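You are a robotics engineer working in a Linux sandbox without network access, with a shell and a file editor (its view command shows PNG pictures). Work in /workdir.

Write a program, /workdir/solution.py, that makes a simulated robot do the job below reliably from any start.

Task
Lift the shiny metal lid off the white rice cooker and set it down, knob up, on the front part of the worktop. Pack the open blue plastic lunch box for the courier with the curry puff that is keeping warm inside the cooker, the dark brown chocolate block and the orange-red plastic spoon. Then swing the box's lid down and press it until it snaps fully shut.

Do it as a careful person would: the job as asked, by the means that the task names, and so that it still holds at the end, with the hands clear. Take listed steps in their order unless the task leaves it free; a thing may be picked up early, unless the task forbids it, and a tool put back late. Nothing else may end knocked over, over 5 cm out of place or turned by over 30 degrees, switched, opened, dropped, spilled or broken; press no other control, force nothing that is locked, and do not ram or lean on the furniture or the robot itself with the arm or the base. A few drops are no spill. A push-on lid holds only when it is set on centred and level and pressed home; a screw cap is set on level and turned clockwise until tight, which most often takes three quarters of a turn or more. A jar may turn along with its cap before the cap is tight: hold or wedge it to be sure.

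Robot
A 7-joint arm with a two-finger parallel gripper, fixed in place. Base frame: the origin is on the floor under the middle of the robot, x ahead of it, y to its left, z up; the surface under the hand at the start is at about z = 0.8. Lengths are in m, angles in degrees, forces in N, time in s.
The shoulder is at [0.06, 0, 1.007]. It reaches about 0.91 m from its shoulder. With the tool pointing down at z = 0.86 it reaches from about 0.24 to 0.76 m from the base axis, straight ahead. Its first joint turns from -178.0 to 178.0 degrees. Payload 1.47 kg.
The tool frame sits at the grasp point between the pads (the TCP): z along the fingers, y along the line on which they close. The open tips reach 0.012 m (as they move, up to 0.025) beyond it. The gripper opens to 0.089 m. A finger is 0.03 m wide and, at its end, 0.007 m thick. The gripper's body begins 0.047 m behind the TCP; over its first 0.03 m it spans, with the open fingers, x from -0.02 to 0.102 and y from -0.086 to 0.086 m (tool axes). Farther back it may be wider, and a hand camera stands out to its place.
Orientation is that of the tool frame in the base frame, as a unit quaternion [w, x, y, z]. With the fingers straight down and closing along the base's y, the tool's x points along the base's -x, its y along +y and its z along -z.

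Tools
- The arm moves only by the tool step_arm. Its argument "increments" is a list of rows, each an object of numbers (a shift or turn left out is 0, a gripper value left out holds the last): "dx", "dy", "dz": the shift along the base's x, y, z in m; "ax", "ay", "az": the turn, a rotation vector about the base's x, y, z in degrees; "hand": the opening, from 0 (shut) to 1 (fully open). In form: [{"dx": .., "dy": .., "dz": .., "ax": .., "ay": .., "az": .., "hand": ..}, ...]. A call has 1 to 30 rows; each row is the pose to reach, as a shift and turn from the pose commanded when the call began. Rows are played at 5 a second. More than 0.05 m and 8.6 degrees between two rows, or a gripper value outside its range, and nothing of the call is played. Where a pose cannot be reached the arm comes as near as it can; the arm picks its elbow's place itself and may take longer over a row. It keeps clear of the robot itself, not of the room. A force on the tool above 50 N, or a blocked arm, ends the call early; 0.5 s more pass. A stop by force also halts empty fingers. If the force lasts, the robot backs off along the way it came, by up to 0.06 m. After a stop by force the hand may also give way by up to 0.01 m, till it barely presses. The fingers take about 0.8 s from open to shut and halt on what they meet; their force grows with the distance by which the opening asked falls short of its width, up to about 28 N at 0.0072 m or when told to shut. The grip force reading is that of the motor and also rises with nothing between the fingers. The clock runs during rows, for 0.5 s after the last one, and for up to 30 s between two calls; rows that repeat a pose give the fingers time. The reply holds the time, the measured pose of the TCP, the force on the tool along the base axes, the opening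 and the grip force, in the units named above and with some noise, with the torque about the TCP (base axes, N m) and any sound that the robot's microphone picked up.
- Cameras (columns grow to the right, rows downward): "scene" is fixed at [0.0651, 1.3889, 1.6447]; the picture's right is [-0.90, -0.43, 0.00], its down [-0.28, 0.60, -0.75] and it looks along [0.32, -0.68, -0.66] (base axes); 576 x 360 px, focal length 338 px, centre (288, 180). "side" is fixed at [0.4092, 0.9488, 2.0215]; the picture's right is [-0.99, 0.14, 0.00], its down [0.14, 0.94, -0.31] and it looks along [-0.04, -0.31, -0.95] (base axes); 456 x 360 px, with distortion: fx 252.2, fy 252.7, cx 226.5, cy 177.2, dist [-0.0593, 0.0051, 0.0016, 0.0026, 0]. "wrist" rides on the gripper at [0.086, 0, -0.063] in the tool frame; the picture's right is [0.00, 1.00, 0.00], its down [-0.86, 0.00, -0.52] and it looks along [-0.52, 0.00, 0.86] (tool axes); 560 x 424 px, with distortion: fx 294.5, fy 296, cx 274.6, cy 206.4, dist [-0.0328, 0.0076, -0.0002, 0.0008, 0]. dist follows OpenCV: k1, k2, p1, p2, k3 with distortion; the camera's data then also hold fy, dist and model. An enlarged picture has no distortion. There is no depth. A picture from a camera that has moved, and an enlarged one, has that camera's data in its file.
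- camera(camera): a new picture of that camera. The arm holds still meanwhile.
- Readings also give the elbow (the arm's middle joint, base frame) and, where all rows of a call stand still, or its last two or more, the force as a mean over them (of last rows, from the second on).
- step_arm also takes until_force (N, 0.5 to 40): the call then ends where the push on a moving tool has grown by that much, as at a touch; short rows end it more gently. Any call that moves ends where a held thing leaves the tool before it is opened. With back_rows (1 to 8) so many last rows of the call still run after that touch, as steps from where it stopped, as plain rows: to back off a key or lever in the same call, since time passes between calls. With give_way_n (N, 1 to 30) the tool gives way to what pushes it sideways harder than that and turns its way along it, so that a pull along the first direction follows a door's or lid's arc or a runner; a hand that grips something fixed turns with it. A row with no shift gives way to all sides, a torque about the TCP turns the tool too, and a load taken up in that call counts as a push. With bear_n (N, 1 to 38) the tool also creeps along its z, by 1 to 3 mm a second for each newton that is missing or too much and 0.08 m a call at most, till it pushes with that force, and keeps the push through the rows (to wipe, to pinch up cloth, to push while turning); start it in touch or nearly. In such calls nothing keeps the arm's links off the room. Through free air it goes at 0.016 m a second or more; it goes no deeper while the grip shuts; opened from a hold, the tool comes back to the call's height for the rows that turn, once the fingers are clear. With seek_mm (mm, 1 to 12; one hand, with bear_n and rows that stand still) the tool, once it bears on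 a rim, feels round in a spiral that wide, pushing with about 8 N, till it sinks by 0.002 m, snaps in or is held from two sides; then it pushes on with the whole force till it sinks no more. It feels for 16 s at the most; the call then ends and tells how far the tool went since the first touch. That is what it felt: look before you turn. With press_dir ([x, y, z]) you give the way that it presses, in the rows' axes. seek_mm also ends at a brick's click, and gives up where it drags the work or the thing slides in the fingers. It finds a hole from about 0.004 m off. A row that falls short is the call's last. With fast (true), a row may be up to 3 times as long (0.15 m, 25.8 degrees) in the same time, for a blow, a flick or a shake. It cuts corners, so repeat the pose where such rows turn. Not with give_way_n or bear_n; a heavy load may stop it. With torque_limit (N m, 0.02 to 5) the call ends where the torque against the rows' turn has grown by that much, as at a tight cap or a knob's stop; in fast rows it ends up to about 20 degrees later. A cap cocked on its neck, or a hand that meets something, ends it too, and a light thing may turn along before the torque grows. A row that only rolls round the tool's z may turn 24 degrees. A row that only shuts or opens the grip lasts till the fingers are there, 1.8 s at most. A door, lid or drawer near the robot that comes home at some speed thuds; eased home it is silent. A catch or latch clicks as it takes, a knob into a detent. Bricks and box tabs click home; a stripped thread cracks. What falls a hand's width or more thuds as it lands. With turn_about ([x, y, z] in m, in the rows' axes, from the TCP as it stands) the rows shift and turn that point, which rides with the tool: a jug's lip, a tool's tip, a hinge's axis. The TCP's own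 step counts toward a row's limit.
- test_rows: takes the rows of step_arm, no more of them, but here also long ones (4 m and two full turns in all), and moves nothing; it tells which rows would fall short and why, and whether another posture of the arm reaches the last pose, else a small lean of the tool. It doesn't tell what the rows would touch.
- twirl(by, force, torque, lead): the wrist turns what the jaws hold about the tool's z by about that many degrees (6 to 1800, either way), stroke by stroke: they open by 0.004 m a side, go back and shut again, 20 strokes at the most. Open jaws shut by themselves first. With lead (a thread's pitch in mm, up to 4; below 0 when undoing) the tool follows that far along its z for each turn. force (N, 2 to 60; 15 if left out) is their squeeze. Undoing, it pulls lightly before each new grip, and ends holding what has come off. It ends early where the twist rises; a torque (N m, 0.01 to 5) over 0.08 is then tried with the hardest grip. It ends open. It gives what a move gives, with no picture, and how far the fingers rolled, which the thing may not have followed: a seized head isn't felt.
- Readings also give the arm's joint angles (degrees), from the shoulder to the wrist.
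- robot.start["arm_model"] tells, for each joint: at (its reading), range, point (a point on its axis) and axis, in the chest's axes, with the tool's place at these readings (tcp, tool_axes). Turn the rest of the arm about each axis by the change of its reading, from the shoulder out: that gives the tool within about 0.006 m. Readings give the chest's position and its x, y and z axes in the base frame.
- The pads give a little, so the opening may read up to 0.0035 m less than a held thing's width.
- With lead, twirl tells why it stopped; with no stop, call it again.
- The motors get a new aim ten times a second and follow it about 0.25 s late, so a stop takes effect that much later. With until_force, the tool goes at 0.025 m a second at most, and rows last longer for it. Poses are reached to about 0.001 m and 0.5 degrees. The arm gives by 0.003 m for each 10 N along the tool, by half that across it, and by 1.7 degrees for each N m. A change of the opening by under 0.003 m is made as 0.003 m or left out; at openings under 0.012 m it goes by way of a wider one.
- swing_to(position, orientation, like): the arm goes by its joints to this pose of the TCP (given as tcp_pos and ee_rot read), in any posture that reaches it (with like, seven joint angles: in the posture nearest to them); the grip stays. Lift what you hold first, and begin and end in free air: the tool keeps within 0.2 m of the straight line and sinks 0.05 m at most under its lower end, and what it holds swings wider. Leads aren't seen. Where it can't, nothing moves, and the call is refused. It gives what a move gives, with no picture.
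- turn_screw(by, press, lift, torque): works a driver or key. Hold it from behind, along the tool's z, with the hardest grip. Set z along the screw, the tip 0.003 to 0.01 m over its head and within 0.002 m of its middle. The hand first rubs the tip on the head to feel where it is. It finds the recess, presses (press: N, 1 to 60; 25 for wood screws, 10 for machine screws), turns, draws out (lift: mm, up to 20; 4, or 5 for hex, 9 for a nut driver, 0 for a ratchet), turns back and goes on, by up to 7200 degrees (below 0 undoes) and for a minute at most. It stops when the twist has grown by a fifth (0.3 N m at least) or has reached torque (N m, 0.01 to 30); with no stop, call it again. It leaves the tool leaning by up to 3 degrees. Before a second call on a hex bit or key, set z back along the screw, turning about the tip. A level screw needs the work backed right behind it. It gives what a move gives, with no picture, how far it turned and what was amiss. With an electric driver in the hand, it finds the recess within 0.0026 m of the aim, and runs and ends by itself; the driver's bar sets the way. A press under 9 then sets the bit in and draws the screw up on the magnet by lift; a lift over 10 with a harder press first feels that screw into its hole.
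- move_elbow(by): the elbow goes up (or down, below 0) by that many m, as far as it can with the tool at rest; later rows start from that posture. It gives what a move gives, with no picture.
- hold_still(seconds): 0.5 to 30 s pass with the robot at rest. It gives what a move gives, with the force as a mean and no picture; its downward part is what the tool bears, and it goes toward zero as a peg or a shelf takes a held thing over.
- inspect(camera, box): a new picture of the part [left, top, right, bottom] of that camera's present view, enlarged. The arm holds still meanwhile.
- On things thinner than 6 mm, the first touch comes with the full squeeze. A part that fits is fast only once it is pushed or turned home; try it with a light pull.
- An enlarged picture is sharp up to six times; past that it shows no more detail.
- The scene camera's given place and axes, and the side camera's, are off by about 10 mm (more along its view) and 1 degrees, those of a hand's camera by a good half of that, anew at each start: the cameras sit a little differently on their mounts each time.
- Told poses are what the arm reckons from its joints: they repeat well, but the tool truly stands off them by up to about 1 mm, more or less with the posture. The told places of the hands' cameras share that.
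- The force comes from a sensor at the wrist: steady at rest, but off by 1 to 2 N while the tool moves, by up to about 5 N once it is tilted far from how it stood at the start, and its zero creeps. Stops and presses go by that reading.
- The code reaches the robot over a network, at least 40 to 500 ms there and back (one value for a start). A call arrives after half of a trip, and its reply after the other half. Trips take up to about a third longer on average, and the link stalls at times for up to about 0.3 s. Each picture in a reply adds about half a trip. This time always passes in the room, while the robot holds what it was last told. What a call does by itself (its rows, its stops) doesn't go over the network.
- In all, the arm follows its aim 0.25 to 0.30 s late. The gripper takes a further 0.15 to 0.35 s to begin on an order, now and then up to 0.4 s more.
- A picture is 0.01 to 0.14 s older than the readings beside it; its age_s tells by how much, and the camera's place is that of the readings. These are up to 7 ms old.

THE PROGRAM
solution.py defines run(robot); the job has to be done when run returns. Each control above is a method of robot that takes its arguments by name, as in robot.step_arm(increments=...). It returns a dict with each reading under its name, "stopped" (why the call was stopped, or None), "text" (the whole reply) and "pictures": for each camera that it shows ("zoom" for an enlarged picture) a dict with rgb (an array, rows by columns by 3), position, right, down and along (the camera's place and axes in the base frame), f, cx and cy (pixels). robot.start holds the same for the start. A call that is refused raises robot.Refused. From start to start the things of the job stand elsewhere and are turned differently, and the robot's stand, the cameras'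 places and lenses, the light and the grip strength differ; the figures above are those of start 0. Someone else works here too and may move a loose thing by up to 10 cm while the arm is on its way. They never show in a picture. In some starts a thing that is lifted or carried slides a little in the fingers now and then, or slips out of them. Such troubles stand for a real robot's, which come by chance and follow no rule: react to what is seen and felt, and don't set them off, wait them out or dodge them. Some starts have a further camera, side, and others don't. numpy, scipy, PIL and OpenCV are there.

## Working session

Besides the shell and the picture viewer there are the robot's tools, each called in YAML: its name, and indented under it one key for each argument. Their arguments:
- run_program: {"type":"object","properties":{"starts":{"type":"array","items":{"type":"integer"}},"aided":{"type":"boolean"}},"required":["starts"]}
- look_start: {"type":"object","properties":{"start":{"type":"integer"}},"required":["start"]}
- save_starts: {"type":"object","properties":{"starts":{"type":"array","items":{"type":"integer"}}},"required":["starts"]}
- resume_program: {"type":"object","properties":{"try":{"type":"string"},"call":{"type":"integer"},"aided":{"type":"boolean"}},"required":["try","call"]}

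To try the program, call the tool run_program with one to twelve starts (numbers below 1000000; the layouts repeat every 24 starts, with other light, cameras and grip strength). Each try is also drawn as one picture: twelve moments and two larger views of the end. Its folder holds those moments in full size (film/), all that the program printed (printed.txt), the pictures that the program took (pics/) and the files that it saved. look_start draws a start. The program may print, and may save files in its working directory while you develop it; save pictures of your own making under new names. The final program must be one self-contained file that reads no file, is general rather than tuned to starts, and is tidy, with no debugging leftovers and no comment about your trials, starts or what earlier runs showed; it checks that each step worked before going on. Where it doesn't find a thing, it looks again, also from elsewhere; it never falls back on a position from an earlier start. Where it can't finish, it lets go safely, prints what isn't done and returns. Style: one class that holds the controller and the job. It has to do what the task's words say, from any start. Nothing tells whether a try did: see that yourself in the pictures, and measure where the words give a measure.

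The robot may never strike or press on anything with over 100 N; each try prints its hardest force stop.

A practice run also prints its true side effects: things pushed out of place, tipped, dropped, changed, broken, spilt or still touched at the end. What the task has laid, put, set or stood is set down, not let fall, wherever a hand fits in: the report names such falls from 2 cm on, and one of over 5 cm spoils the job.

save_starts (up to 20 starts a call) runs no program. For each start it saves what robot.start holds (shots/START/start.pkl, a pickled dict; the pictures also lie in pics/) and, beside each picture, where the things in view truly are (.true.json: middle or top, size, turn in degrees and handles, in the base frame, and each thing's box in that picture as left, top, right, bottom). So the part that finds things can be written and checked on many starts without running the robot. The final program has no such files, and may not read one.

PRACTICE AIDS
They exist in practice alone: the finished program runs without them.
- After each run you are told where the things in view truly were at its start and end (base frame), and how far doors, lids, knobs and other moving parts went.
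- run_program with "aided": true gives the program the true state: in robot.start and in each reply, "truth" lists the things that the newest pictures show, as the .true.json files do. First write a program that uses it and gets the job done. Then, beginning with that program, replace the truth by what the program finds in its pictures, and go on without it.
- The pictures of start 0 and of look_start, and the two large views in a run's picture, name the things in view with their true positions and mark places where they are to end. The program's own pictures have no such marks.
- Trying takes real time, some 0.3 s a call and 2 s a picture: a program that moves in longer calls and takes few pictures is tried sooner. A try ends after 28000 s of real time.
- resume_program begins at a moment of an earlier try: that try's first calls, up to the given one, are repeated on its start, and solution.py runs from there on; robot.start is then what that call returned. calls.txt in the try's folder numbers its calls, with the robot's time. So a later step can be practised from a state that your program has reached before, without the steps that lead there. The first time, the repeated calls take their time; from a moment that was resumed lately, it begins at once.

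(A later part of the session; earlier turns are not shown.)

```bash
cd /workdir && cat src/a_geo.py
```

```text
"""Take the lid off the rice cooker, pack the lunch box and snap it shut."""
from collections import defaultdict
from functools import cache
from itertools import cycle
from types import SimpleNamespace

import cv2
import numpy as np
from scipy import ndimage
from scipy.optimize import differential_evolution, least_squares
from scipy.signal import fftconvolve
from scipy.spatial.transform import Rotation

# Sizes are in metres, angles in radians unless they go through DEG.
DEG = np.pi / 180
UP = np.array([0.0, 0.0, 1.0])
TABLE = 0.8
FULL_OPENING, SMALLEST_GRIP_STEP = 0.089, 0.0031
TRAVEL_HEIGHT, SURVEY_HEIGHT, REACH = TABLE + 0.25, TABLE + 0.52, 0.91

POT_RADIUS, POT_FLOOR, POT_RIM = 0.09, TABLE + 0.042, TABLE + 0.16
COOKER_RADIUS, LEVER_REACH, LEVER_TOP = 0.125, 0.145, TABLE + 0.09
LID_RADIUS, LID_RIM, LID_HEIGHT, LID_SEAT = 0.101, 0.008, 0.056, TABLE + 0.154
KNOB_RADIUS, KNOB_GRIP_HEIGHT = 0.0185, 0.057

BOX_HALF, BOX_INNER = np.array([0.105, 0.069]), np.array([0.091, 0.055])
BOX_FLOOR, BOX_RIM = TABLE + 0.004, TABLE + 0.043
HINGE = np.array([0.0, 0.071, TABLE + 0.044])
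FLAP_DEPTH, FLAP_OPEN, FLAP_AJAR = 0.031, 105 * DEG, 3 * DEG

SIZES = {"curry puff": np.array([0.076, 0.042, 0.022]),
         "chocolate": np.array([0.045, 0.032, 0.02]),
         "spoon": np.array([0.13, 0.039, 0.007])}
HANDLE_WIDTH, BOWL_LENGTH = 0.01, 0.06

# How each thing is gripped: spare opening, height of the fingertips and of the grip over its foot,
# the hand's most skew and roll, its least and most pitch, and its least, best and most shift along it.
# The spoon's thin handle is pinched with the corners of the pads, which reach down to the worktop.
GRASPS = {
    "lid": SimpleNamespace(spare=0.034, gap=0.028, height=0.048),
    "curry puff": SimpleNamespace(spare=0.016, gap=0.002, height=0.009, skew=4 * DEG, roll=16 * DEG,
                                  pitch=(0, 30 * DEG), along=(-0.012, 0.0, 0.012)),
    "chocolate": SimpleNamespace(spare=0.022, gap=0.003, height=0.009, skew=8 * DEG, roll=12 * DEG,
                                 pitch=(0, 30 * DEG), along=(-0.006, 0.0, 0.006)),
    "spoon": SimpleNamespace(spare=0.018, gap=0.0, height=0.002, skew=10 * DEG, roll=3.5 * DEG,
                             pitch=(15 * DEG, 28 * DEG), along=(-0.048, -0.016, -0.013))}
HOVER, CARRY_HEIGHT, RELEASE_SPARE = 0.11, 0.057, 0.01

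# The costs above which a pose is too tight to be worth trying, and too tight to be safe.
TIGHT, UNSAFE = 70, 130

# Where the items go in the box's frame; the lane along the hinge is kept for the spoon.
SLOTS = {"curry puff": [(0.038, -0.018), (-0.038, -0.018)],
         "chocolate": [(0.05, -0.02), (-0.05, -0.02)],
         "spoon": [(0.0, 0.028)]}
SPOON_LANE = 0.006

# The lid's middle is aimed this far behind the worktop's front edge.
LID_DEPTH = 0.18

CELL = 0.005
GRID = np.stack(np.meshgrid(np.arange(-0.2, 1.0, CELL), np.arange(-0.9, 1.0, CELL), TABLE,
                            indexing="ij"), axis=-1)[:, :, 0]


# ---------------------------------------------------------------- geometry

def norm(v):
    return np.linalg.norm(v, axis=-1)


def unit(v):
    return v / np.maximum(norm(v), 1e-9)[..., None]


def dot(a, b):
    return np.sum(a * b, axis=-1)


def vec(x, y, z):
    return np.stack(np.broadcast_arrays(x, y, z), axis=-1).astype(float)


def heading(angle):
    return vec(np.cos(angle), np.sin(angle), 0)


def azimuth(v):
    return np.arctan2(v[..., 1], v[..., 0])


def flat(v):
    return v * [1, 1, 0]


def wrap(angle):
    return (angle + np.pi) % (2 * np.pi) - np.pi


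def turn(rotation_vector):
    v = np.asarray(rotation_vector, float)
    return Rotation.from_rotvec(v.reshape(-1, 3)).as_matrix().reshape(v.shape + (3,))


def spin(angle):
    return turn(vec(0, 0, angle))


def apply(rotation, v):
    return np.einsum("...ij,...j->...i", rotation, v)


def attitude(yaw, pitch=0.0, roll=0.0):
    """Tool axes, fingers down, camera toward yaw. Pitch lifts the camera, roll one finger."""
    return (spin(yaw) @ turn(vec(roll, 0, 0)) @ turn(vec(0, -np.asarray(pitch), 0))
            @ np.diag([1.0, -1.0, -1.0]))


def lean_and_yaw(rotation):
    """Split tool axes into a lean from upright (a rotation vector) and a yaw."""
    axis = np.cross(-UP, rotation[:, 2])
    lean = unit(axis) * np.arctan2(norm(axis), -rotation[2, 2])
    return lean, azimuth(turn(-lean) @ rotation[:, 0])


def corner_angle(a, b, opposite):
    """The angle between two sides of a triangle."""
    return np.arccos(np.clip((a ** 2 + b ** 2 - opposite ** 2) / (2 * a * b), -1, 1))


def excess(value, limit):
    return np.maximum(value - limit, 0)


def prism_distance(points, half, bottom, top, radius=0.0):
    """Signed distance to an upright prism on a rounded rectangle around the origin."""
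    q = np.abs(points[..., :2]) - half + radius
    side = norm(np.maximum(q, 0)) + np.minimum(q.max(axis=-1), 0) - radius
    height = np.maximum(bottom - points[..., 2], points[..., 2] - top)
    return (np.hypot(np.maximum(side, 0), np.maximum(height, 0))
            + np.minimum(np.maximum(side, height), 0))


def cylinder_distance(points, radius, bottom, top):
    return prism_distance(points, radius, bottom, top, radius)


def posed(at, yaw=0.0, tilt=0.0, roll=0.0):
    """A thing's place (the middle of its underside) and turn. The box's tilt is that of its lid."""
    return SimpleNamespace(at=at, yaw=yaw, tilt=tilt, roll=roll)


def own_axes(thing):
    """A thing's axes, but for its roll, which closing fingers undo."""
    return spin(thing.yaw) @ turn([0, -thing.tilt, 0])


def into(thing, points):
    """Base-frame points in the frame of a thing that has a place and a yaw."""
    return (points - flat(thing.at)) @ spin(thing.yaw)


def out_of(thing, points):
    return np.asarray(points) @ spin(thing.yaw).T + flat(thing.at)


def flap_axes(angle):
    """Axes of the box's lid in the box's frame; they are the box's own when it is shut."""
    return turn(vec(-angle, 0, 0))


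def ring(radius, z, count=48):
    return heading(np.arange(count) * 2 * np.pi / count) * radius + UP * z


def rounded_rectangle(half, radius, z):
    angles = (np.arange(4)[:, None] + np.linspace(0, 1, 6)).ravel() * np.pi / 2
    signs = np.repeat([[1, 1], [-1, 1], [-1, -1], [1, -1]], 6, axis=0)
    centres = signs * (np.asarray(half) - radius)
    return vec(centres[:, 0], centres[:, 1], z) + heading(angles) * radius


def block(*ranges):
    return np.stack(np.meshgrid(*ranges), axis=-1).reshape(-1, 3)


@cache
def shape(name):
    """The convex parts of a thing in its own frame; the box's lid is given shut, from its hinge."""
    if name == "box":
        tray = [rounded_rectangle(BOX_HALF - inset, 0.022, z) for inset, z in ((0.013, TABLE), (0.001, BOX_RIM))]
        flap = [rounded_rectangle(BOX_HALF - inset, 0.022, z) for inset, z in ((0.002, 0), (0.002, 0.012), (0.0065, 0.028))]
        return [np.vstack(tray), np.vstack(flap) - flat(HINGE)]
    length, width, height = SIZES[name]
    if name == "spoon":
        bowl = ring(1, 0.005, 20) * [BOWL_LENGTH / 2, width / 2, 1] + [(length - BOWL_LENGTH) / 2, 0, 0]
        return [bowl, block((-length / 2, 0.01), (-HANDLE_WIDTH / 2, HANDLE_WIDTH / 2), (0, 0.003))]
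    if name == "chocolate":
        foot = rounded_rectangle((length / 2, width / 2), 0.003, 0)
    else:
        arc = heading(np.linspace(0, np.pi, 13)) * [length / 2, width - 0.004, 0] - [0, width / 2 - 0.004, 0]
        foot = np.vstack([arc, block((-0.035, 0.035), -width / 2, 0)])
    return [np.vstack([foot + UP * 0.002, foot + UP * (height - 0.002)])]


def solids(name, thing):
    """The convex parts of a thing in the base frame."""
    if name == "box":
        tray, flap = shape(name)
        return [out_of(thing, tray), out_of(thing, flap @ flap_axes(thing.tilt).T + HINGE)]
    axes = own_axes(thing) @ turn([thing.roll, 0, 0])
    return [part @ axes.T + thing.at for part in shape(name)]


def finger_parts(opening):
    """Generous convex parts that hold the fingers and their links, in tool axes."""
    y, tip = opening / 2, tip_reach(opening)
    pad = np.vstack([block((-0.017, 0.017), (y - 0.001, y + 0.009), tip + 0.001),
                     block((-0.017, 0.017), (y - 0.001, y + 0.017), tip - 0.042)])
    link = np.vstack([block((-0.016, 0.016), (y, y + 0.024), tip - 0.038),
                      block((-0.018, 0.018), (0.0, 0.045 + y / 2), -0.07)])
    return [part * [1, side, 1] for part in (pad, link) for side in (1, -1)]


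def tip_reach(opening):
    """How far the fingertips stand beyond the TCP at this opening."""
    return np.sqrt(0.055 ** 2 - (opening / 2 - 0.009) ** 2) - 0.03


def hand_points(opening):
    """Points on the edges of the fingers, knuckles, body and camera, in tool axes."""
    y, tip = opening / 2, tip_reach(opening)
    swing = np.arcsin((y - 0.009) / 0.055) + 27 * DEG
    knuckle = (0.007, 0.035 + 0.056 * np.sin(swing), 0.056 * np.cos(swing) - 0.091)
    both_sides = [
        [(0.016, y, tip - 0.04), (0.016, y, tip), (0.0, y, tip)],
        [(0.016, y + 0.007, tip - 0.04), (0.016, y + 0.007, tip)],
        [(0.009, y + 0.0135, tip - 0.009), (0.009, y + 0.0135, tip - 0.038),
         (0.009, y + 0.02, tip - 0.046), knuckle],
        [(0.029, 0.0, -0.047), (0.029, 0.03, -0.047), (0.038, 0.01, -0.15), (0.04, 0.02, -0.26)],
        [(0.018, 0.052, -0.047), (0.018, 0.047, -0.15), (0.02, 0.04, -0.26)]]
    one_side = [
        [(0.036, 0.005, -0.122), (0.0745, 0.013, -0.077), (0.0975, 0.013, -0.065),
         (0.1095, 0.013, -0.085), (0.0875, 0.013, -0.098)],
        [(-0.034, 0.018, -0.083), (-0.056, 0.018, -0.083), (-0.056, 0.018, -0.12)]]
    points = []
    for line in both_sides + one_side:
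        mirrors = [(sx, sy, 1) for sx in ((1, -1) if line in both_sides else (1,)) for sy in (1, -1)]
        for a, b in zip(np.array(line), np.array(line[1:])):
            run = np.linspace(a, b, int(norm(b - a) / (0.016 if b[2] > -0.2 else 0.04)) + 2)
            points += [run * mirror for mirror in mirrors]
    return np.unique(np.round(np.vstack(points), 4), axis=0)


def outline(opening, load):
    """Points on the hand and on what it holds, in tool axes."""
    return np.vstack([hand_points(opening)] + ([load.points] if load else []))


def lowest_tip(rotation, opening):
    """How far the lowest fingertip corner lies below the TCP."""
    down = -rotation[..., 2, :]
    return (0.016 * np.abs(down[..., 0]) + (opening / 2 + 0.007) * np.abs(down[..., 1])
            + tip_reach(opening) * down[..., 2])


def footprint(name):
    """Points around the foot of a thing, in its own frame."""
    if name == "lid":
        return ring(LID_RADIUS, 0, 40)
    half = SIZES[name][:2] / 2
    if name == "spoon":
        bowl = ring(1, 0, 12) * [BOWL_LENGTH / 2, half[1], 0] + [half[0] - BOWL_LENGTH / 2, 0, 0]
        handle = [(x, y * HANDLE_WIDTH / 2, 0) for x in np.linspace(-half[0], 0, 5) for y in (-1, 1)]
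        return np.vstack([bowl, handle])
    corners = rounded_rectangle(half, 0.006 if name == "chocolate" else 0.015, 0)[::2]
    return np.vstack([corners, ring(1, 0, 4) * np.r_[half, 0]])


def grip_lines(name, thing):
    """The yaws of the hand at which an item can be gripped, each with its width there."""
    length, width = SIZES[name][0], HANDLE_WIDTH if name == "spoon" else SIZES[name][1]
    lines = [(thing.yaw, width), (thing.yaw + np.pi, width)]
    if name == "chocolate":
        lines += [(thing.yaw + np.pi / 2, length), (thing.yaw - np.pi / 2, length)]
    return lines


def grip_pose(name, thing, rot, width, along=0.0):
    """The tool pose with these axes whose fingers stand on either side of a thing."""
    style = GRASPS[name]
    middle = heading(thing.yaw) * np.asarray(along)[..., None] + UP * style.height
    rise = style.gap + lowest_tip(rot, width) - style.height
    lean = own_axes(thing) @ spin(-thing.yaw)
    return thing.at + apply(lean, middle + rot[..., 2] * (rise / rot[..., 2, 2])[..., None]), lean @ rot


def as_load(name, thing, pose, width):
    """How a thing sits in the hand: the tool's axes in its frame, its foot and outline in the tool's."""
    pos, rot = pose
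    axes = (spin(azimuth(rot[:, 0])) if name == "lid" else own_axes(thing)).T @ rot
    foot = (thing.at - pos) @ rot
    return SimpleNamespace(name=name, width=width, rot=axes, foot=foot, points=foot + footprint(name) @ axes)


def carried(pose, before, after):
    """A tool pose that has moved along with a thing."""
    rot = spin(after.yaw - before.yaw)
    return after.at + rot @ (pose[0] - before.at), rot @ pose[1]


def has_moved(before, after, distance, angle):
    return norm(after.at - before.at) > distance or abs(wrap(after.yaw - before.yaw)) > angle


def placed(points, pos, rot):
    """Points given in tool axes, for each of several tool poses."""
    return pos[..., None, :] + points @ np.swapaxes(rot, -1, -2)


def on_map(values, points):
    """What a map over GRID holds at these points."""
    cells = np.rint((points[..., :2] - GRID[0, 0, :2]) / CELL).astype(int)
    cells = np.clip(cells, 0, np.array(values.shape) - 1)
    return values[cells[..., 0], cells[..., 1]]


def signed_distance(inside):
    """For each cell of a map, how far it lies inside the marked area; negative outside."""
    return (ndimage.distance_transform_edt(inside) - ndimage.distance_transform_edt(~inside)) * CELL


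def shortfall(margin, distance):
    """A cost for coming closer than the margin: about one for the first millimetre."""
    missing = excess(margin, distance) * 1000
    return missing + missing ** 2 / 5


def search(cost, bounds, rounds=30):
    """Minimise a cost that takes one array of candidates per bounded variable."""
    found = differential_evolution(lambda x: cost(*x), bounds, maxiter=rounds, popsize=12, tol=0,
                                   seed=0, polish=False, vectorized=True, updating="deferred")
    return found.x, found.fun


def cheapest_profile(cost, heights, first, last):
    """The level at which to pass each station, given a cost for each station and level, and its total."""
    totals, choices = np.where(np.arange(len(heights)) == first, 0, np.inf), []
    for column in cost:
        climb = np.r_[0, np.cumsum((column[1:] + column[:-1]) / 2 * np.diff(heights) / 0.026)]
        options = totals[:, None] + np.abs(climb - climb[:, None]) + column
        choices.append(options.argmin(axis=0))
        totals = options.min(axis=0)
    levels = [last]
    for choice in choices[::-1]:
        levels.insert(0, choice[levels[0]])
    return np.maximum(levels[:-1], levels[1:]), totals[last]
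```

```bash
cd /workdir && cat src/b_vision.py
```

```text
# ------------------------------------------------------------------ vision

def make_view(picture, tool):
    """A picture without distortion and with its colours as logarithms, its camera and the tool's pose."""
    lens = np.array([[picture["f"], 0, picture["cx"]], [0, picture.get("fy", picture["f"]), picture["cy"]], [0, 0, 1]])
    maps = cv2.initUndistortRectifyMap(lens, np.asarray(picture.get("dist", np.zeros(5)), float), None, lens,
                                       picture["rgb"].shape[1::-1], cv2.CV_32FC1)
    rgb = cv2.remap(picture["rgb"].astype(np.float32), *maps, cv2.INTER_LINEAR, borderMode=cv2.BORDER_REPLICATE)
    return SimpleNamespace(rgb=rgb, logs=np.log(cv2.GaussianBlur(rgb, (0, 0), 0.9) + 4), lens=lens, tool=tool,
                           eye=np.array(picture["position"]),
                           axes=np.column_stack([picture[axis] for axis in ("right", "down", "along")]))


def remounted(view, shift, twist=(0, 0, 0)):
    """The view with its camera shifted, and then turned about the TCP, both in tool axes."""
    pos, rot = view.tool
    twist = turn(rot @ twist)
    return SimpleNamespace(**{**vars(view), "eye": pos + twist @ (view.eye + rot @ shift - pos),
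                              "axes": twist @ view.axes})


def project(view, points):
    seen = (points - view.eye) @ view.axes @ view.lens.T
    return seen[..., :2] / np.maximum(seen[..., 2:], 1e-3)


def cast(view, pixel, height):
    """The point at this height that a pixel shows."""
    ray = view.axes @ np.linalg.solve(view.lens, np.r_[pixel, 1])
    return view.eye + ray * (height - view.eye[2]) / min(ray[2], -1e-3)


def sample(view, image, points):
    """What an image in the view's pixels holds at a sheet of points; zero outside the picture."""
    pixels = np.clip(project(view, points), -9, 9999).astype(np.float32)
    return cv2.remap(image.astype(np.float32), pixels[..., 0], pixels[..., 1], cv2.INTER_LINEAR)


def silhouette(view, parts):
    """The pixels that these convex parts cover."""
    mask = np.zeros(view.rgb.shape[:2], np.uint8)
    for part in parts:
        part = part[(part - view.eye) @ view.axes[:, 2] > 0.005]
        if len(part):
            corners = np.rint(np.clip(project(view, part), -8000, 8000) * 8).astype(np.int32)
            cv2.fillConvexPoly(mask, cv2.convexHull(corners), 1, shift=3)
    return mask > 0


def outside(view, parts, pixels):
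    """How far each pixel reaches outside the silhouette of these convex parts; negative inside."""
    distances = []
    for part in parts:
        corners = project(view, part)
        hull = corners[cv2.convexHull(corners.astype(np.float32), returnPoints=False)[:, 0]]
        normals = unit((np.roll(hull, -1, axis=0) - hull)[:, ::-1] * [1, -1]).T
        distances.append((pixels @ normals - (corners @ normals).max(axis=0)).max(axis=1))
    return np.min(distances, axis=0) + 0.5


def grown(mask, *steps):
    """A mask grown by each number of pixels in turn, or shrunk where that is below zero."""
    for step in steps:
        disc = cv2.getStructuringElement(cv2.MORPH_ELLIPSE, (2 * abs(step) + 1,) * 2)
        mask = (cv2.dilate if step > 0 else cv2.erode)(mask.astype(np.uint8), disc) > 0
    return mask


def contours(mask):
    return cv2.findContours(mask.astype(np.uint8), cv2.RETR_EXTERNAL, cv2.CHAIN_APPROX_NONE)[0]


def border(mask, hidden, most=120):
    """Pixels spread along the visible part of a mask's outer border."""
    pixels = np.vstack([np.zeros((0, 1, 2), int), *contours(mask)])[:, 0]
    pixels = pixels[~grown(hidden, 2)[pixels[:, 1], pixels[:, 0]]]
    return pixels[::len(pixels) // most + 1]


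def blobs(mask, least):
    """The connected patches of a mask with at least so many pixels, holes filled, and their middles."""
    for contour in contours(grown(mask, 2, -3, 1)):
        if cv2.contourArea(contour) >= least:
            blob = cv2.drawContours(np.zeros(mask.shape, np.uint8), [contour], 0, 1, cv2.FILLED) > 0
            yield blob, np.argwhere(blob).mean(axis=0)[::-1]


def trimmed(view, blob):
    """A blob with its border moved to where the colour is halfway between its own and its surroundings'."""
    core, near = grown(blob, -1), grown(blob, 3)
    gaps = []
    for region in (core, ~near):
        weight = region.astype(np.float32)
        mean = cv2.blur(view.rgb * weight[..., None], (11, 11)) / (cv2.blur(weight, (11, 11))[..., None] + 1e-6)
        gaps.append(norm(view.rgb - mean))
    return grown(core | (near & (gaps[0] < gaps[1])), 1, -1)


def worktop_tint(views):
    """Red and blue against green for the worktop, the commonest pale yellow in these views."""
    logs = np.vstack([view.logs[::3, ::3].reshape(-1, 3) for view in views])
    tints = logs[:, ::2] - logs[:, 1:2]
    pale = (logs[:, 1] > np.log(110)) & (logs.max(axis=1) < np.log(250)) & (np.abs(tints[:, 0] - 0.04) < 0.2)
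    tints = tints[pale & (np.abs(tints[:, 1] + 0.35) < 0.45)]
    if len(tints) < 500:
        raise RuntimeError("cannot see the worktop")
    return np.median(tints[tints[:, 1] < np.mean(np.percentile(tints[:, 1], [10, 95]))], axis=0)


def colour_masks(view, tint):
    """The pixels that have the colour of each kind of thing, judged against the worktop's."""
    red, blue = np.moveaxis(view.logs[..., ::2] - view.logs[..., 1:2] - tint, -1, 0)
    light = view.logs[..., 1] - np.log(60)
    brown = (red + 0.25 * blue + 0.02 * light ** 2 > 0.145 + 0.03 * light) & (red > 0.1)
    yellow = ~brown & (red > -0.15) & (light > -0.6) & (blue < np.minimum(0.33 * light - 0.12, 0.13 * light - 0.03))
    pale = (np.abs(red + 0.02) < 0.14) & (np.abs(blue - 0.12) < 0.32) & (light > 0)
    masks = {
        "box": (blue + 0.6 * red > 0.33) & (red < -0.04) & (light > -1) & (light < 1.3),
        "spoon": (red > 0.3) & (red + 0.3 * light > 0.55),
        "chocolate": brown & (red + 0.3 * light < 0.55) & (light > -1.7) & (light < 0.85),
        "curry puff": yellow & (red - 0.5 * blue > 0.11),
        "yellow": yellow,
        "worktop": pale & (blue + 0.8 * red < 0.075),
        "floor": pale & (blue + 0.8 * red > 0.1) & (light > 0.5) & (view.logs.min(axis=-1) < np.log(205)),
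        "pale": pale,
        "dull": (np.abs(red) < 0.25) & (np.abs(blue - 0.05) < 0.4)}
    return {kind: mask & ~view.hidden for kind, mask in masks.items()}


def robust_fit(misfit, starts, keep=3):
    """The numbers that make a misfit in pixels smallest, stray pixels aside, from the best of the starts."""
    for loss in ("soft_l1", "cauchy"):
        fits = [least_squares(misfit, start, loss=loss, xtol=1e-4, ftol=1e-3, max_nfev=20) for start in starts]
        starts = [fit.x for fit in sorted(fits, key=lambda fit: fit.cost)[:keep]]
    return starts[0]


def mount_shift(views):
    """How far the hand's camera sits off its told place, in tool axes, going by the open fingers."""
    view, brightest = views[0], np.max([view.logs.mean(axis=-1) for view in views], axis=0)
    y, tip = FULL_OPENING / 2, tip_reach(FULL_OPENING) - 0.0003
    pad = np.vstack([block((-0.0146, 0.0146), (y + 0.0004, y + 0.0077), tip),
                     block((-0.0146, 0.0146), (y + 0.0004, y + 0.0098), tip - 0.04)])
    pads = [placed(pad * [1, side, 1], *view.tool) for side in (1, -1)]
    rows, pixels = np.indices(brightest.shape)[0], []
    for pad in pads:
        expected = silhouette(view, [pad])
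        labels = ndimage.label(grown(brightest < np.percentile(brightest[expected], 25) + 0.8, -2, 2))[0]
        finger = labels == np.bincount(labels[expected & (labels > 0)], minlength=1).argmax()
        pixels.append(border(finger, rows > rows[finger].min() + 95))

    def misfit(shift):
        return outside(remounted(view, shift / 1000), pads, np.vstack(pixels))

    if min(map(len, pixels)) > 40:
        shift = robust_fit(misfit, [np.zeros(3)])
        if np.median(np.abs(misfit(shift))) < 1.5 and norm(shift) < 30:
            return shift / 1000
    raise RuntimeError("cannot make out the fingers")


def mount_twist(matches):
    """The turn of the hand's camera at which several views of the box agree, and the box's pose."""
    def box(x):
        return posed(matches[0].at + vec(x[0], x[1], 0) / 1000, matches[0].yaw + x[2] * DEG, matches[0].tilt)

    def misfit(x):
        return np.concatenate([5 * x[3:]] + [outside(remounted(match.view, np.zeros(3), x[3:] * DEG),
                                                     solids("box", box(x)), match.pixels) for match in matches])

    best = robust_fit(misfit, [np.zeros(6)])
    return best[3:] * DEG, box(best)


def scored(found, view, name, blob, hidden):
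    """A thing's pose with how well it covers a blob, and how much of it is in view."""
    parts = solids(name, found)
    model = silhouette(view, parts) & ~hidden
    found.score = np.sum(model & (blob | view.masks[name])) / max(np.sum(model | (blob & ~hidden)), 1)
    found.shown = np.mean(sample(view, ~hidden, np.vstack(parts)[None]))
    found.view, found.pixels = view, border(blob, hidden)
    return found


def fit_level(view, name, blob, hidden, guesses):
    """Slide and turn a thing from the guesses until its silhouette matches a blob."""
    pixels = border(blob, hidden)
    if len(pixels) < 20:
        return None

    def thing(x):
        return posed(vec(x[0] / 1000, x[1] / 1000, guesses[0].at[2]), x[2] * DEG, guesses[0].tilt)

    best = robust_fit(lambda x: outside(view, solids(name, thing(x)), pixels),
                      [np.r_[guess.at[:2] * 1000, guess.yaw / DEG] for guess in guesses])
    return scored(thing(best), view, name, blob, hidden)


def fit_propped(level, blob, earlier):
    """Fit a spoon that lies on other things, also to earlier matches of it from elsewhere."""
    sight = level.view.eye - level.at

    def spoon(x):
        return posed(level.at + (vec(x[0], x[1], 0) + sight / sight[2] * abs(x[2])) / 1000, *(x[3:] * DEG))

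    def misfit(x):
        parts = solids("spoon", spoon(x))
        return np.concatenate([x[4:] / 12] + [outside(match.view, parts, match.pixels) for match in [level] + earlier])

    best = robust_fit(misfit, [[0, 0, 25, level.yaw / DEG, tilt, roll] for tilt in (-25, 0, 25) for roll in (-25, 25)])
    return scored(spoon(best), level.view, "spoon", blob, level.view.hidden)


def best_of(matches):
    return max(filter(None, matches), key=lambda match: match.score * min(match.shown + 0.3, 1), default=None)


def is_plain(match):
    return match is not None and match.score > 0.68 and match.shown > 0.5


def circle_scores(views, sheet, radius):
    """For each point of a level sheet, how much of a circle around it runs along edges in the views."""
    radius /= sheet[1, 0, 0] - sheet[0, 0, 0]
    steps = np.arange(-int(radius) - 3, int(radius) + 4)
    offsets = steps[:, None] + 1j * steps
    band = np.exp(-(np.abs(offsets) - radius) ** 2)
    edges, shown = 0, 0
    for view in views:
        top, visible = sample(view, view.logs, sheet), grown(sample(view, ~view.hidden, sheet) > 0.99, -2)
        slopes = ((cv2.Sobel(top, -1, 0, 1) + 1j * cv2.Sobel(top, -1, 1, 0)) ** 2).sum(axis=-1)
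        edges, shown = edges + visible * slopes / (np.abs(slopes) + 0.3), shown + visible
    return (fftconvolve(edges, band * np.exp(-2j * np.angle(offsets)), "same").real
            / np.maximum(fftconvolve(shown, band, "same"), 0.6 * len(views) ** 0.5 * band.sum()))


def peak(scores):
    return np.unravel_index(scores.argmax(), scores.shape)


def patch(centre, reach, cell=0.001):
    steps = np.arange(-reach, reach, cell)
    return centre + vec(steps[:, None], steps, 0)


def votes(views, masks, height=TABLE):
    """A map of how many of the views show their mask at this height."""
    return sum(sample(view, mask, flat(GRID) + UP * height) for view, mask in zip(views, masks))


def metal_discs(views, foot):
    """A map of how well the views show a dull disc of the lid's size that stands at this height."""
    dull, shown = (ndimage.uniform_filter(votes(views, masks, foot + LID_RIM), 28)
                   for masks in ([view.masks["dull"] for view in views], [~view.hidden for view in views]))
    return (circle_scores(views, flat(GRID) + UP * (foot + LID_RIM), LID_RADIUS)
            * np.clip(2 * dull / (shown + 0.01) - 0.4, 0, 1))


def fit_lid(view, near):
    """The lid near this place, knob up and maybe a little propped, scored by how well knob and rim show."""
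    options = []
    for rise in (0, 0.006, 0.012):
        sheet = patch(near + UP * rise, LID_RADIUS + 0.04)
        knob = circle_scores([view], sheet + UP * (LID_HEIGHT - 0.002), KNOB_RADIUS - 0.0015)
        rim = ndimage.maximum_filter(circle_scores([view], sheet + UP * LID_RIM, LID_RADIUS), 7)
        best = peak((knob + 0.5 * rim) * (norm(flat(sheet - near)) < 0.04))
        found = posed(sheet[best])
        found.score, found.shown = min(1.25 * knob[best], 2.2 * rim[best]), 1.0
        options.append((rim[best] - 6 * rise, found))
    return max(options, key=lambda option: option[0])[1]


def front_edge(views):
    """The direction into the worktop and the offset of the line that best parts it from the floor."""
    top, floor = (votes(views, [view.masks[kind] for view in views])[::2, ::2] for kind in ("worktop", "floor"))
    seen = top + floor > 0.5
    points, sides = GRID[::2, ::2][seen], np.sign(top - floor)[seen]
    options = []
    for inward in heading(np.arange(360) * DEG):
        behind = np.cumsum(np.bincount(((points @ inward + 1.5) / CELL).astype(int), sides))
        options.append((behind.min(), inward, (behind.argmin() + 1) * CELL - 1.5))
    return min(options, key=lambda option: option[0])[1:]
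```

```bash
cd /workdir && cat src/c_arm.py
```

```text
class LunchPacker:
    """The controller of the arm, what it knows of the room, and the job."""

    def __init__(self, robot):
        self.robot = robot
        self.things, self.last_places, self.failed_grasps, self.load = {}, {}, defaultdict(list), None
        self.mount, self.tint = [np.zeros(3), np.zeros(3)], None
        self.inward = self.edge = self.open_end = self.room = self.headroom = self.way_back = None
        self.survey_turns = cycle(np.array([0, 25, -20, 50]) * DEG)
        self.opening = robot.start["grip_width"]
        self.note(robot.start)
        model = robot.start["arm_model"]
        points, axes = np.array(model["point"]), np.array(model["axis"])
        hand = np.array(model["tcp"]) - points[5]
        self.shoulder = points[1] + robot.start["chest position"]
        self.upper_arm, self.forearm = norm(points[3] - points[1]), norm(points[5] - points[3])
        self.upper_arm_bend = np.arccos(unit(points[3] - points[1]) @ axes[2])
        self.forearm_bend = np.arccos(unit(points[5] - points[3]) @ axes[4])
        camera = robot.start["pictures"]["wrist"]
        self.pictures = [make_view(camera, (self.pos, self.rot))]
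        self.camera_place = (camera["position"] - self.pos) @ self.rot
        self.camera_axis = camera["along"] @ self.rot
        self.hand_length = hand @ axes[6]
        self.wrist_offset = norm(hand - self.hand_length * axes[6])

    # ------------------------------------------------------------ moving

    def note(self, reply):
        self.reply = reply
        self.pos = np.array(reply["tcp_pos"])
        self.rot = Rotation.from_quat(np.roll(reply["ee_rot"], -1)).as_matrix()

    def follow(self, poses, pace=0.035, **guards):
        """Move through the poses in even rows. False if the arm was stopped on the way."""
        start, rows, (pos, rot) = [(self.pos, self.rot)], [], (self.pos, self.rot)
        for goal, goal_rot in poses:
            twist = Rotation.from_matrix(goal_rot @ rot.T).as_rotvec()
            count = int(max(norm(goal - pos) / pace, norm(twist) / (7 * DEG))) + 1
            rows += [(pos + (goal - pos) * k / count, turn(twist * k / count) @ rot)
                     for k in range(1, count + 1)]
            pos, rot = goal, goal_rot
        for first in range(0, len(rows), 22):
            increments = []
            for pos, rot in rows[first:first + 22]:
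                twist = Rotation.from_matrix(rot @ self.rot.T).as_rotvec(degrees=True)
                values = np.r_[pos - self.pos, twist].tolist()
                increments.append(dict(zip(("dx", "dy", "dz", "ax", "ay", "az"), values)))
            self.note(self.robot.step_arm(increments=increments + increments[-1:], **guards))
            if self.reply["stopped"]:
                reached = np.argmin([norm(pos - self.pos) + 0.1 * np.abs(rot - self.rot).max() for pos, rot in rows])
                self.way_back = (start + rows[:reached])[:-4:-1]
                return False
        return True

    def go(self, *poses, pace=0.035):
        """Move through free air."""
        if not self.follow(poses, pace):
            reason = self.reply["stopped"]
            if "blocked" in reason:
                self.follow(self.way_back, 0.02)
            raise RuntimeError(reason)
        if norm(self.pos - poses[-1][0]) > 0.008:
            raise RuntimeError("the arm fell short of its aim")

    def shift(self, step, pace=0.035):
        self.go((self.pos + step, self.rot), pace=pace)

    def touch(self, goal, rot, force):
        """Creep toward the goal. True if the tool met something on the way."""
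        return not self.follow([(goal, rot)], 0.005, until_force=force)

    def grip(self, opening, **options):
        row = {"hand": float(np.clip(opening / FULL_OPENING, 0, 1))}
        self.note(self.robot.step_arm(increments=[row] * 4, **options))
        self.opening = opening

    def squeeze(self, width, force=6.0, stiffness=1450):
        """Close on soft food of about this width until it is held with about this force."""
        opening = width
        for _ in range(5):
            if self.opening - opening < 0.8 * SMALLEST_GRIP_STEP:
                self.grip(self.opening + 1.5 * SMALLEST_GRIP_STEP)
            self.grip(min(opening, self.opening - SMALLEST_GRIP_STEP))
            self.note(self.robot.hold_still(seconds=0.5))
            lacking = force - self.reply["grasp_force"]
            opening = self.opening - lacking / stiffness
            if lacking < 1.5 or opening < width - 0.014:
                return

    def swing(self, pos, rot):
        """Go to a pose by the joints and arrive with the elbow up; failing that, go straight."""
        quaternion = np.roll(Rotation.from_matrix(rot).as_quat(), 1)
        try:
            self.note(self.robot.swing_to(position=pos.tolist(), orientation=quaternion.tolist(),
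                                          like=(self.posture(pos, rot).joints / DEG).tolist()))
        except self.robot.Refused:
            self.follow([(pos, rot)])
        if self.reply["stopped"]:
            raise RuntimeError(self.reply["stopped"])

    def polar(self, pos, rot, wrist_angle):
        """A pose as radius, bearing, yaw and lean, all seen from the shoulder."""
        out = flat(pos - self.shoulder)
        lean, yaw = lean_and_yaw(spin(-azimuth(out)) @ rot)
        return np.array([norm(out), azimuth(out), wrap(yaw + wrist_angle) - wrist_angle, lean[0], lean[1]])

    def travel(self, pos, rot):
        """Go to a pose by the clearest route, and a low one if the hand carries something."""
        start = self.polar(self.pos, self.rot, self.reply["joint angles"][6] * DEG)
        goal = self.polar(pos, rot, self.posture(pos, rot).joints[6])
        radii = [np.inf] + [radius for radius in (0.5, 0.42, 0.34, 0.28) if radius < max(start[0], goal[0]) - 0.03]
        poses = min((self.plan_route(start, goal, radius, pos[2]) for radius in radii),
                    key=lambda route: route.cost).poses
        legs = np.array_split(np.arange(len(poses)), len(poses) // 16 + 1)
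        for leg in legs:
            self.go(*(poses[k] for k in leg))
            if self.load:
                self.check_load()
            if abs(self.reply["joint angles"][2]) > (10 if leg is legs[-1] and not self.load else 28):
                self.swing(*poses[leg[-1]])

    # ---------------------------------------------------------- planning

    def posture(self, pos, rot):
        """With the elbow up: the wrist's place, the forearm's way and the joint angles."""
        axis, forearm = rot[..., 2], unit(flat(pos - self.shoulder))
        for _ in range(6):
            across = unit(forearm - dot(forearm, axis)[..., None] * axis)
            wrist = pos - self.hand_length * axis - self.wrist_offset * across - self.shoulder
            span = norm(wrist)
            slope = np.arcsin(wrist[..., 2] / span)
            rise = slope - corner_angle(span, self.forearm, self.upper_arm) - self.forearm_bend
            forearm = unit(flat(wrist)) * np.cos(rise)[..., None] + UP * np.sin(rise)[..., None]
        stoop = np.pi / 2 - slope - corner_angle(span, self.upper_arm, self.forearm) - self.upper_arm_bend
        left = unit(np.cross(UP, forearm))
        joints = [azimuth(wrist), stoop, 0 * stoop, np.pi / 2 - rise - stoop,
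                  np.arctan2(dot(axis, left), dot(axis, np.cross(left, forearm))), np.arccos(dot(forearm, axis)),
                  np.arctan2(-dot(across, rot[..., 1]), dot(across, rot[..., 0]))]
        return SimpleNamespace(wrist=wrist + self.shoulder, forearm=forearm, joints=np.array(joints))

    def strain(self, pos, rot):
        """A cost for poses near the ends of the arm's reach or of its wrist's ranges."""
        arm = self.posture(pos, rot)
        wrist, (bend, roll) = arm.wrist - self.shoulder, arm.joints[5:] / DEG
        ahead = dot(wrist, unit(flat(pos - self.shoulder)))
        return (shortfall(0.035, self.upper_arm + self.forearm - norm(wrist)) + shortfall(0.125, ahead)
                + excess(22, bend) ** 2 / 20 + excess(np.abs(roll), 152) ** 2 / 2)

    def distances(self, name, points):
        """Signed distances from points to one of the known things."""
        thing = self.things[name]
        local = into(thing, points)
        if name == "box":
            taper = np.clip((BOX_RIM - local[..., 2:]) / (BOX_RIM - BOX_FLOOR), 0, 1) * 0.011
            outer = prism_distance(local, BOX_HALF - taper, 0, BOX_RIM, 0.02)
            inner = prism_distance(local, BOX_HALF - taper - 0.003, -1, 2, 0.02)
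            on_flap = (local - HINGE) @ flap_axes(thing.tilt) + flat(HINGE)
            flap = np.maximum(prism_distance(on_flap, BOX_HALF, 0, FLAP_DEPTH, 0.02),
                              -prism_distance(on_flap, BOX_HALF - 0.009, -1, FLAP_DEPTH - 0.009, 0.02))
            return np.minimum(np.maximum(outer, -inner), flap)
        if name == "cooker":
            body = np.minimum(cylinder_distance(local, COOKER_RADIUS, 0, POT_RIM),
                              cylinder_distance(local, LEVER_REACH, 0, LEVER_TOP))
            return np.maximum(body, np.minimum(POT_RADIUS - norm(flat(local)), local[..., 2] - POT_FLOOR + 0.02))
        if name == "lid":
            return np.minimum(cylinder_distance(local, LID_RADIUS, 0, thing.at[2] + 0.02),
                              cylinder_distance(local, 0.04, 0, thing.at[2] + LID_HEIGHT))
        size = SIZES[name]
        return prism_distance(local, size[:2] / 2, 0, thing.at[2] + size[2], size[1] / 3)

    def crowding(self, points, margin, ignore=None):
        """A cost for each set of points that comes near known things, clutter or the robot's foot."""
        low, high = points.reshape(-1, 3).min(axis=0), points.reshape(-1, 3).max(axis=0)
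        foot = cylinder_distance(points - flat(self.shoulder), 0.08, 0, self.shoulder[2] + 0.06)
        cost = shortfall(0.02, foot.min(axis=-1))
        cost += 0.1 * shortfall(0.02, on_map(self.headroom, points).min(axis=-1))
        for name, thing in self.things.items():
            apart = norm(flat(np.clip(thing.at, low, high) - thing.at))
            if name != ignore and apart < (0.22 if name in ("box", "cooker", "lid") else 0.1):
                cost += shortfall(margin, self.distances(name, points).min(axis=-1))
        return cost

    def pose_cost(self, pos, rot, points, margin, ignore=None):
        """The cost of a tool pose for the joints, for these points on the hand and for the forearm."""
        arm = self.posture(pos, rot)
        side = unit(np.cross(UP, arm.forearm))
        underside = np.stack([arm.wrist - arm.forearm * back + side * out - UP * (0.06 - abs(out) / 3)
                              for back in (0, 0.06, 0.12, 0.18) for out in (-0.08, 0, 0.08)], axis=-2)
        body = np.concatenate([placed(points, pos, rot), underside], axis=-2)
        return self.crowding(body, margin, ignore) + self.strain(pos, rot)

    def approach_cost(self, pos, rot, away, points, margin, ignore):
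        """The cost of coming down to a hover that lies away from the pose, and on to the pose."""
        way = np.stack([pos + away * share for share in (0, 0.2, 0.45, 0.7, 1)] + [pos + away + UP * 0.05])
        return self.pose_cost(way, np.broadcast_to(rot, way.shape + (3,)), points, margin, ignore).max(axis=0)

    def plan_route(self, start, goal, radius, end_height):
        """Poses that draw in to the radius, swing across and reach out, no higher than they must."""
        corners = [start] + [np.r_[min(end[0], radius), end[1:]] for end in (start, goal)] + [goal]
        states = [start]
        for a, b in zip(corners, corners[1:]):
            lengths = np.abs(b - a) * [1, max(a[0], b[0]), 0.23, 0.25, 0.25]
            length = max(norm(lengths[:2]), norm(lengths[2:]) + 0.23 * abs(b[1] - a[1]))
            states += list(np.linspace(a, b, int(np.ceil(length / 0.026 - 0.02)) + 1)[1:])
        reach, bearing, yaw, lean_x, lean_y = np.array(states + [goal]).T
        rot = spin(bearing) @ turn(vec(lean_x, lean_y, 0)) @ attitude(yaw)
        heights = np.sort(np.r_[self.pos[2], end_height, TABLE + np.geomspace(0.085, 0.42, 22)])
        pos = flat(self.shoulder) + (heading(bearing) * reach[:, None])[:, None] + UP * heights[:, None]
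        rots = np.broadcast_to(rot[:, None], pos.shape + (3,))
        points = outline(self.reply["grip_width"], self.load)
        low_parts = placed(points[points[:, 2] > 0], pos, rots)
        lowest = low_parts[..., 2].min(axis=-1)
        cost = (self.pose_cost(pos, rots, points[points[:, 2] <= 0], 0.026) + 0.3
                + self.crowding(low_parts, 0.014 if self.load else 0.03))
        if self.load:
            over_edge = excess(0.03, self.depth(pos + apply(rots, self.load.foot)))
            cost += shortfall(BOX_RIM + 0.012, lowest) + 40 * (lowest - TABLE) + 150 * over_edge
        else:
            cost += 60 * excess(TABLE + 0.1, lowest)
        levels, total = cheapest_profile(cost, heights, *np.searchsorted(heights, [self.pos[2], end_height]))
        poses = [(pos[k, level], rot[k]) for k, level in enumerate(levels)]
        return SimpleNamespace(poses=poses + [(vec(*pos[-1, 0, :2], end_height), rot[-1])], cost=total)

    def plan_grasp(self, name):
        """The best tool pose at which to close on an item, and the width to expect."""
        thing, style = self.things[name], GRASPS[name]
        options = []
        for yaw, width in grip_lines(name, thing):
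            points = hand_points(width + style.spare)

            def pose(skew, lean, roll, along, yaw=yaw, width=width):
                pitch = np.copysign(np.interp(np.abs(lean), (0, 1), style.pitch), lean)
                return grip_pose(name, thing, attitude(yaw + skew, pitch, roll), width, along)

            def cost(skew, lean, roll, along, pose=pose, points=points):
                pos, rot = pose(skew, lean, roll, along)
                return (self.approach_cost(pos, rot, -rot[..., 2] * HOVER, points, 0.012, name)
                        + 10 * (skew / style.skew) ** 2 + 15 * (roll / style.roll) ** 2 + 6 * lean ** 2
                        + 1e4 * (along - style.along[1]) ** 2)

            best, value = search(cost, [(-style.skew, style.skew), (-1, 1), (-style.roll, style.roll), style.along[::2]])
            failures = sum(np.cos(yaw - failed) > 0.9 for failed in self.failed_grasps[name])
            options.append(SimpleNamespace(pose=pose(*best), width=width, cost=value, rank=value + 200 * width + 20 * failures))
        return min(options, key=lambda option: option.rank)

    def plan_knob_grasp(self):
        """The grasp on the lid's knob that leans so as to reach the best spot for the lid."""
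        lid, width = self.things["lid"], 2 * KNOB_RADIUS
        swings = np.array([0, -20, 20, -45, 45]) * DEG
        options = []
        for pitch in (20, 34, 6):
            rot = attitude(azimuth(lid.at - self.shoulder) + swings, pitch * DEG)
            pos = grip_pose("lid", lid, rot, width)[0]
            costs = self.approach_cost(pos, rot, -rot[..., 2] * HOVER, hand_points(0.07), 0.012, "lid")
            costs += self.strain(pos + UP * 0.06, rot) + 3 * np.abs(swings) + abs(pitch - 20) / 5
            pose = pos[costs.argmin()], rot[costs.argmin()]
            spot = self.plan_lid_spot(as_load("lid", lid, pose, width))
            options.append(SimpleNamespace(pose=pose, width=width, cost=costs.min() + spot.cost))
        return min(options, key=lambda option: option.cost)

    def plan_packing(self, name):
        """The best tool pose at which to let the held item go in the box, and the item's place."""
        box, load = self.things["box"], self.load
        slots, points = np.array(SLOTS[name]), outline(load.width + RELEASE_SPARE * 0.8, load)

        def pose(x, y, yaw):
            rot = spin(box.yaw + yaw) @ load.rot
            return out_of(box, vec(x, y, BOX_FLOOR)) - apply(rot, load.foot), rot

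        def cost(x, y, yaw):
            pos, rot = pose(x, y, yaw)
            local = into(box, placed(load.points, pos, rot))
            total = shortfall(0.007, -prism_distance(local, BOX_INNER, -1, 2, 0.015).max(axis=-1))
            if name != "spoon":
                total += 0.3 * shortfall(0, SPOON_LANE - local[..., 1].max(axis=-1))
            return (total + self.approach_cost(pos, rot, UP * HOVER, points, 0.005, name)
                    + 150 * norm(np.c_[x, y][:, None] - slots).min(axis=-1))

        found = [search(cost, [(-0.07, 0.07), (-0.04, 0.04), (yaw - np.pi / 2, yaw + np.pi / 2)])
                 for yaw in (0, np.pi)]
        (x, y, yaw), value = min(found, key=lambda option: option[1])
        place = posed(out_of(box, [x, y, BOX_FLOOR]), box.yaw + yaw)
        return SimpleNamespace(pose=pose(x, y, yaw), place=place, cost=value)

    def plan_lid_spot(self, load):
        """The roomiest spot in the front part of the worktop at which the lid can be set down."""
        cooker = self.things["cooker"].at
        off_middle, aside = np.abs(self.depth(GRID) - LID_DEPTH), (cooker - GRID) @ self.open_end
        usable = (self.room > LID_RADIUS - 0.01) & (off_middle < 0.125) & (aside < 0.17)
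        if not usable.any():
            raise RuntimeError("no free spot for the lid")
        spots = GRID[usable]
        cost = (shortfall(0.01, self.room - LID_RADIUS) + 120 * excess(0.04, self.room - LID_RADIUS)
                + 20 * off_middle + 450 * excess(off_middle, 0.056)
                + 450 * excess(aside, 0.11) + 30 * excess(-aside, 0.4))[usable]
        gaps = [norm(flat(spots - cooker)) - COOKER_RADIUS]
        for name in self.things.keys() - {"lid", "cooker"}:
            heights = [0.005, 0.04, 0.13, 0.17] if name == "box" else [0.005]
            gaps.append(self.distances(name, spots[:, None] + vec(0, 0, heights)).min(axis=-1))
        for gap in gaps:
            cost += shortfall(0.018, gap - LID_RADIUS) + 120 * excess(0.08, gap - LID_RADIUS)
        swing = np.repeat(np.array([0, -20, 20, -45, 45]) * DEG, len(spots))
        spots, cost = np.tile(spots, (5, 1)), np.tile(cost, 5) + 3 * np.abs(swing)
        rot = spin(azimuth(spots - self.shoulder) + swing) @ load.rot
        pos = spots - apply(rot, load.foot)
        cost += self.strain(pos, rot) + self.strain(pos + UP * HOVER, rot)
        best = np.argsort(cost)[np.unique(np.geomspace(1, len(cost), 400).astype(int)) - 1]
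        cost = cost[best] + self.approach_cost(pos[best], rot[best], UP * HOVER, hand_points(0.06), 0.02, "lid")
        best = best[cost.argmin()]
        return SimpleNamespace(pose=(pos[best], rot[best]), cost=cost.min(), place=posed(spots[best]))

    def plan_swing(self):
        """Tool poses that put the shut fingers behind the box's lid and walk it down."""
        box = self.things["box"]
        angles = np.r_[box.tilt, np.linspace(box.tilt, 12 * DEG, 14)]
        gaps = np.r_[0.034, np.full(14, 0.006)]
        tips = HINGE + apply(flap_axes(angles), vec(0, -0.115, FLAP_DEPTH + gaps))
        points = hand_points(0)

        def poses(x, yaw, pitch, roll):
            rot = attitude(yaw + azimuth(box.at - self.shoulder), pitch, roll)
            return out_of(box, tips + vec(x, 0, 0)[..., None, :]) - tip_reach(0) * rot[..., None, :, 2], rot

        def cost(x, yaw, pitch, roll):
            pos, rot = poses(x, yaw, pitch, roll)
            total = 8 * (pitch ** 2 + roll ** 2) / 0.2 + 1500 * x ** 2 + 6 * np.sin(
                azimuth(rot[..., 0]) - box.yaw) ** 2
            for k in (0, 4, 8, 14):
                total += self.pose_cost(pos[:, k], rot, points, 0.02, "box")
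                on_flap = (into(box, placed(points[points[:, 2] < -0.02], pos[:, k], rot)) - HINGE
                           ) @ flap_axes(angles[k]) + flat(HINGE)
                total += shortfall(0.008, prism_distance(on_flap, BOX_HALF, 0, FLAP_DEPTH).min(axis=-1))
            return total + self.strain(pos[:, 0] + UP * 0.08, rot)

        found = [search(cost, [(-0.06, 0.06), (yaw - np.pi / 2, yaw + np.pi / 2), (-0.45, 0.45), (-0.45, 0.45)])
                 for yaw in (-np.pi / 2, np.pi / 2)]
        best, value = min(found, key=lambda option: option[1])
        pos, rot = poses(*best)
        return SimpleNamespace(way=pos, rot=rot, cost=value)

    def plan_press(self):
        """The tool pose at which the shut fingers rest over the catch of the shut box."""
        tip = out_of(self.things["box"], [0, -0.052, HINGE[2] + FLAP_DEPTH])

        def pose(yaw, pitch, roll):
            rot = attitude(yaw, pitch, roll)
            return flat(tip - tip_reach(0) * rot[..., 2]) + vec(0, 0, tip[2] + lowest_tip(rot, 0)), rot

        def cost(yaw, pitch, roll):
            return (self.approach_cost(*pose(yaw, pitch, roll), UP * 0.04, hand_points(0), 0.02, "box")
                    + 100 * (pitch ** 2 + roll ** 2) + np.abs(wrap(yaw - azimuth(self.rot[:, 0]))))

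        return pose(*search(cost, [(-np.pi, np.pi), (-0.4, 0.4), (-0.4, 0.4)])[0])

    def plan_view(self, target, distance, slant=12 * DEG):
        """A tool pose from which the hand's camera looks down on the target, clear of the fingers."""
        bearing = azimuth(target - self.shoulder)

        def pose(yaw, pitch, roll):
            rot = attitude(bearing + yaw, pitch, roll)
            sight = apply(rot, turn([0, slant, 0]) @ self.camera_axis)
            return target - sight * distance - apply(rot, self.camera_place), rot, sight

        def cost(yaw, pitch, roll):
            pos, rot, sight = pose(yaw, pitch, roll)
            return (self.pose_cost(pos, rot, outline(FULL_OPENING, self.load), 0.035)
                    + 200 * (1 + sight[..., 2]) + np.abs(yaw) + 10 * roll ** 2)

        best, value = search(cost, [(-2.2, 2.2), (-10 * DEG, 50 * DEG), (-0.4, 0.4)], 15)
        return SimpleNamespace(pose=pose(*best)[:2], cost=value)
```

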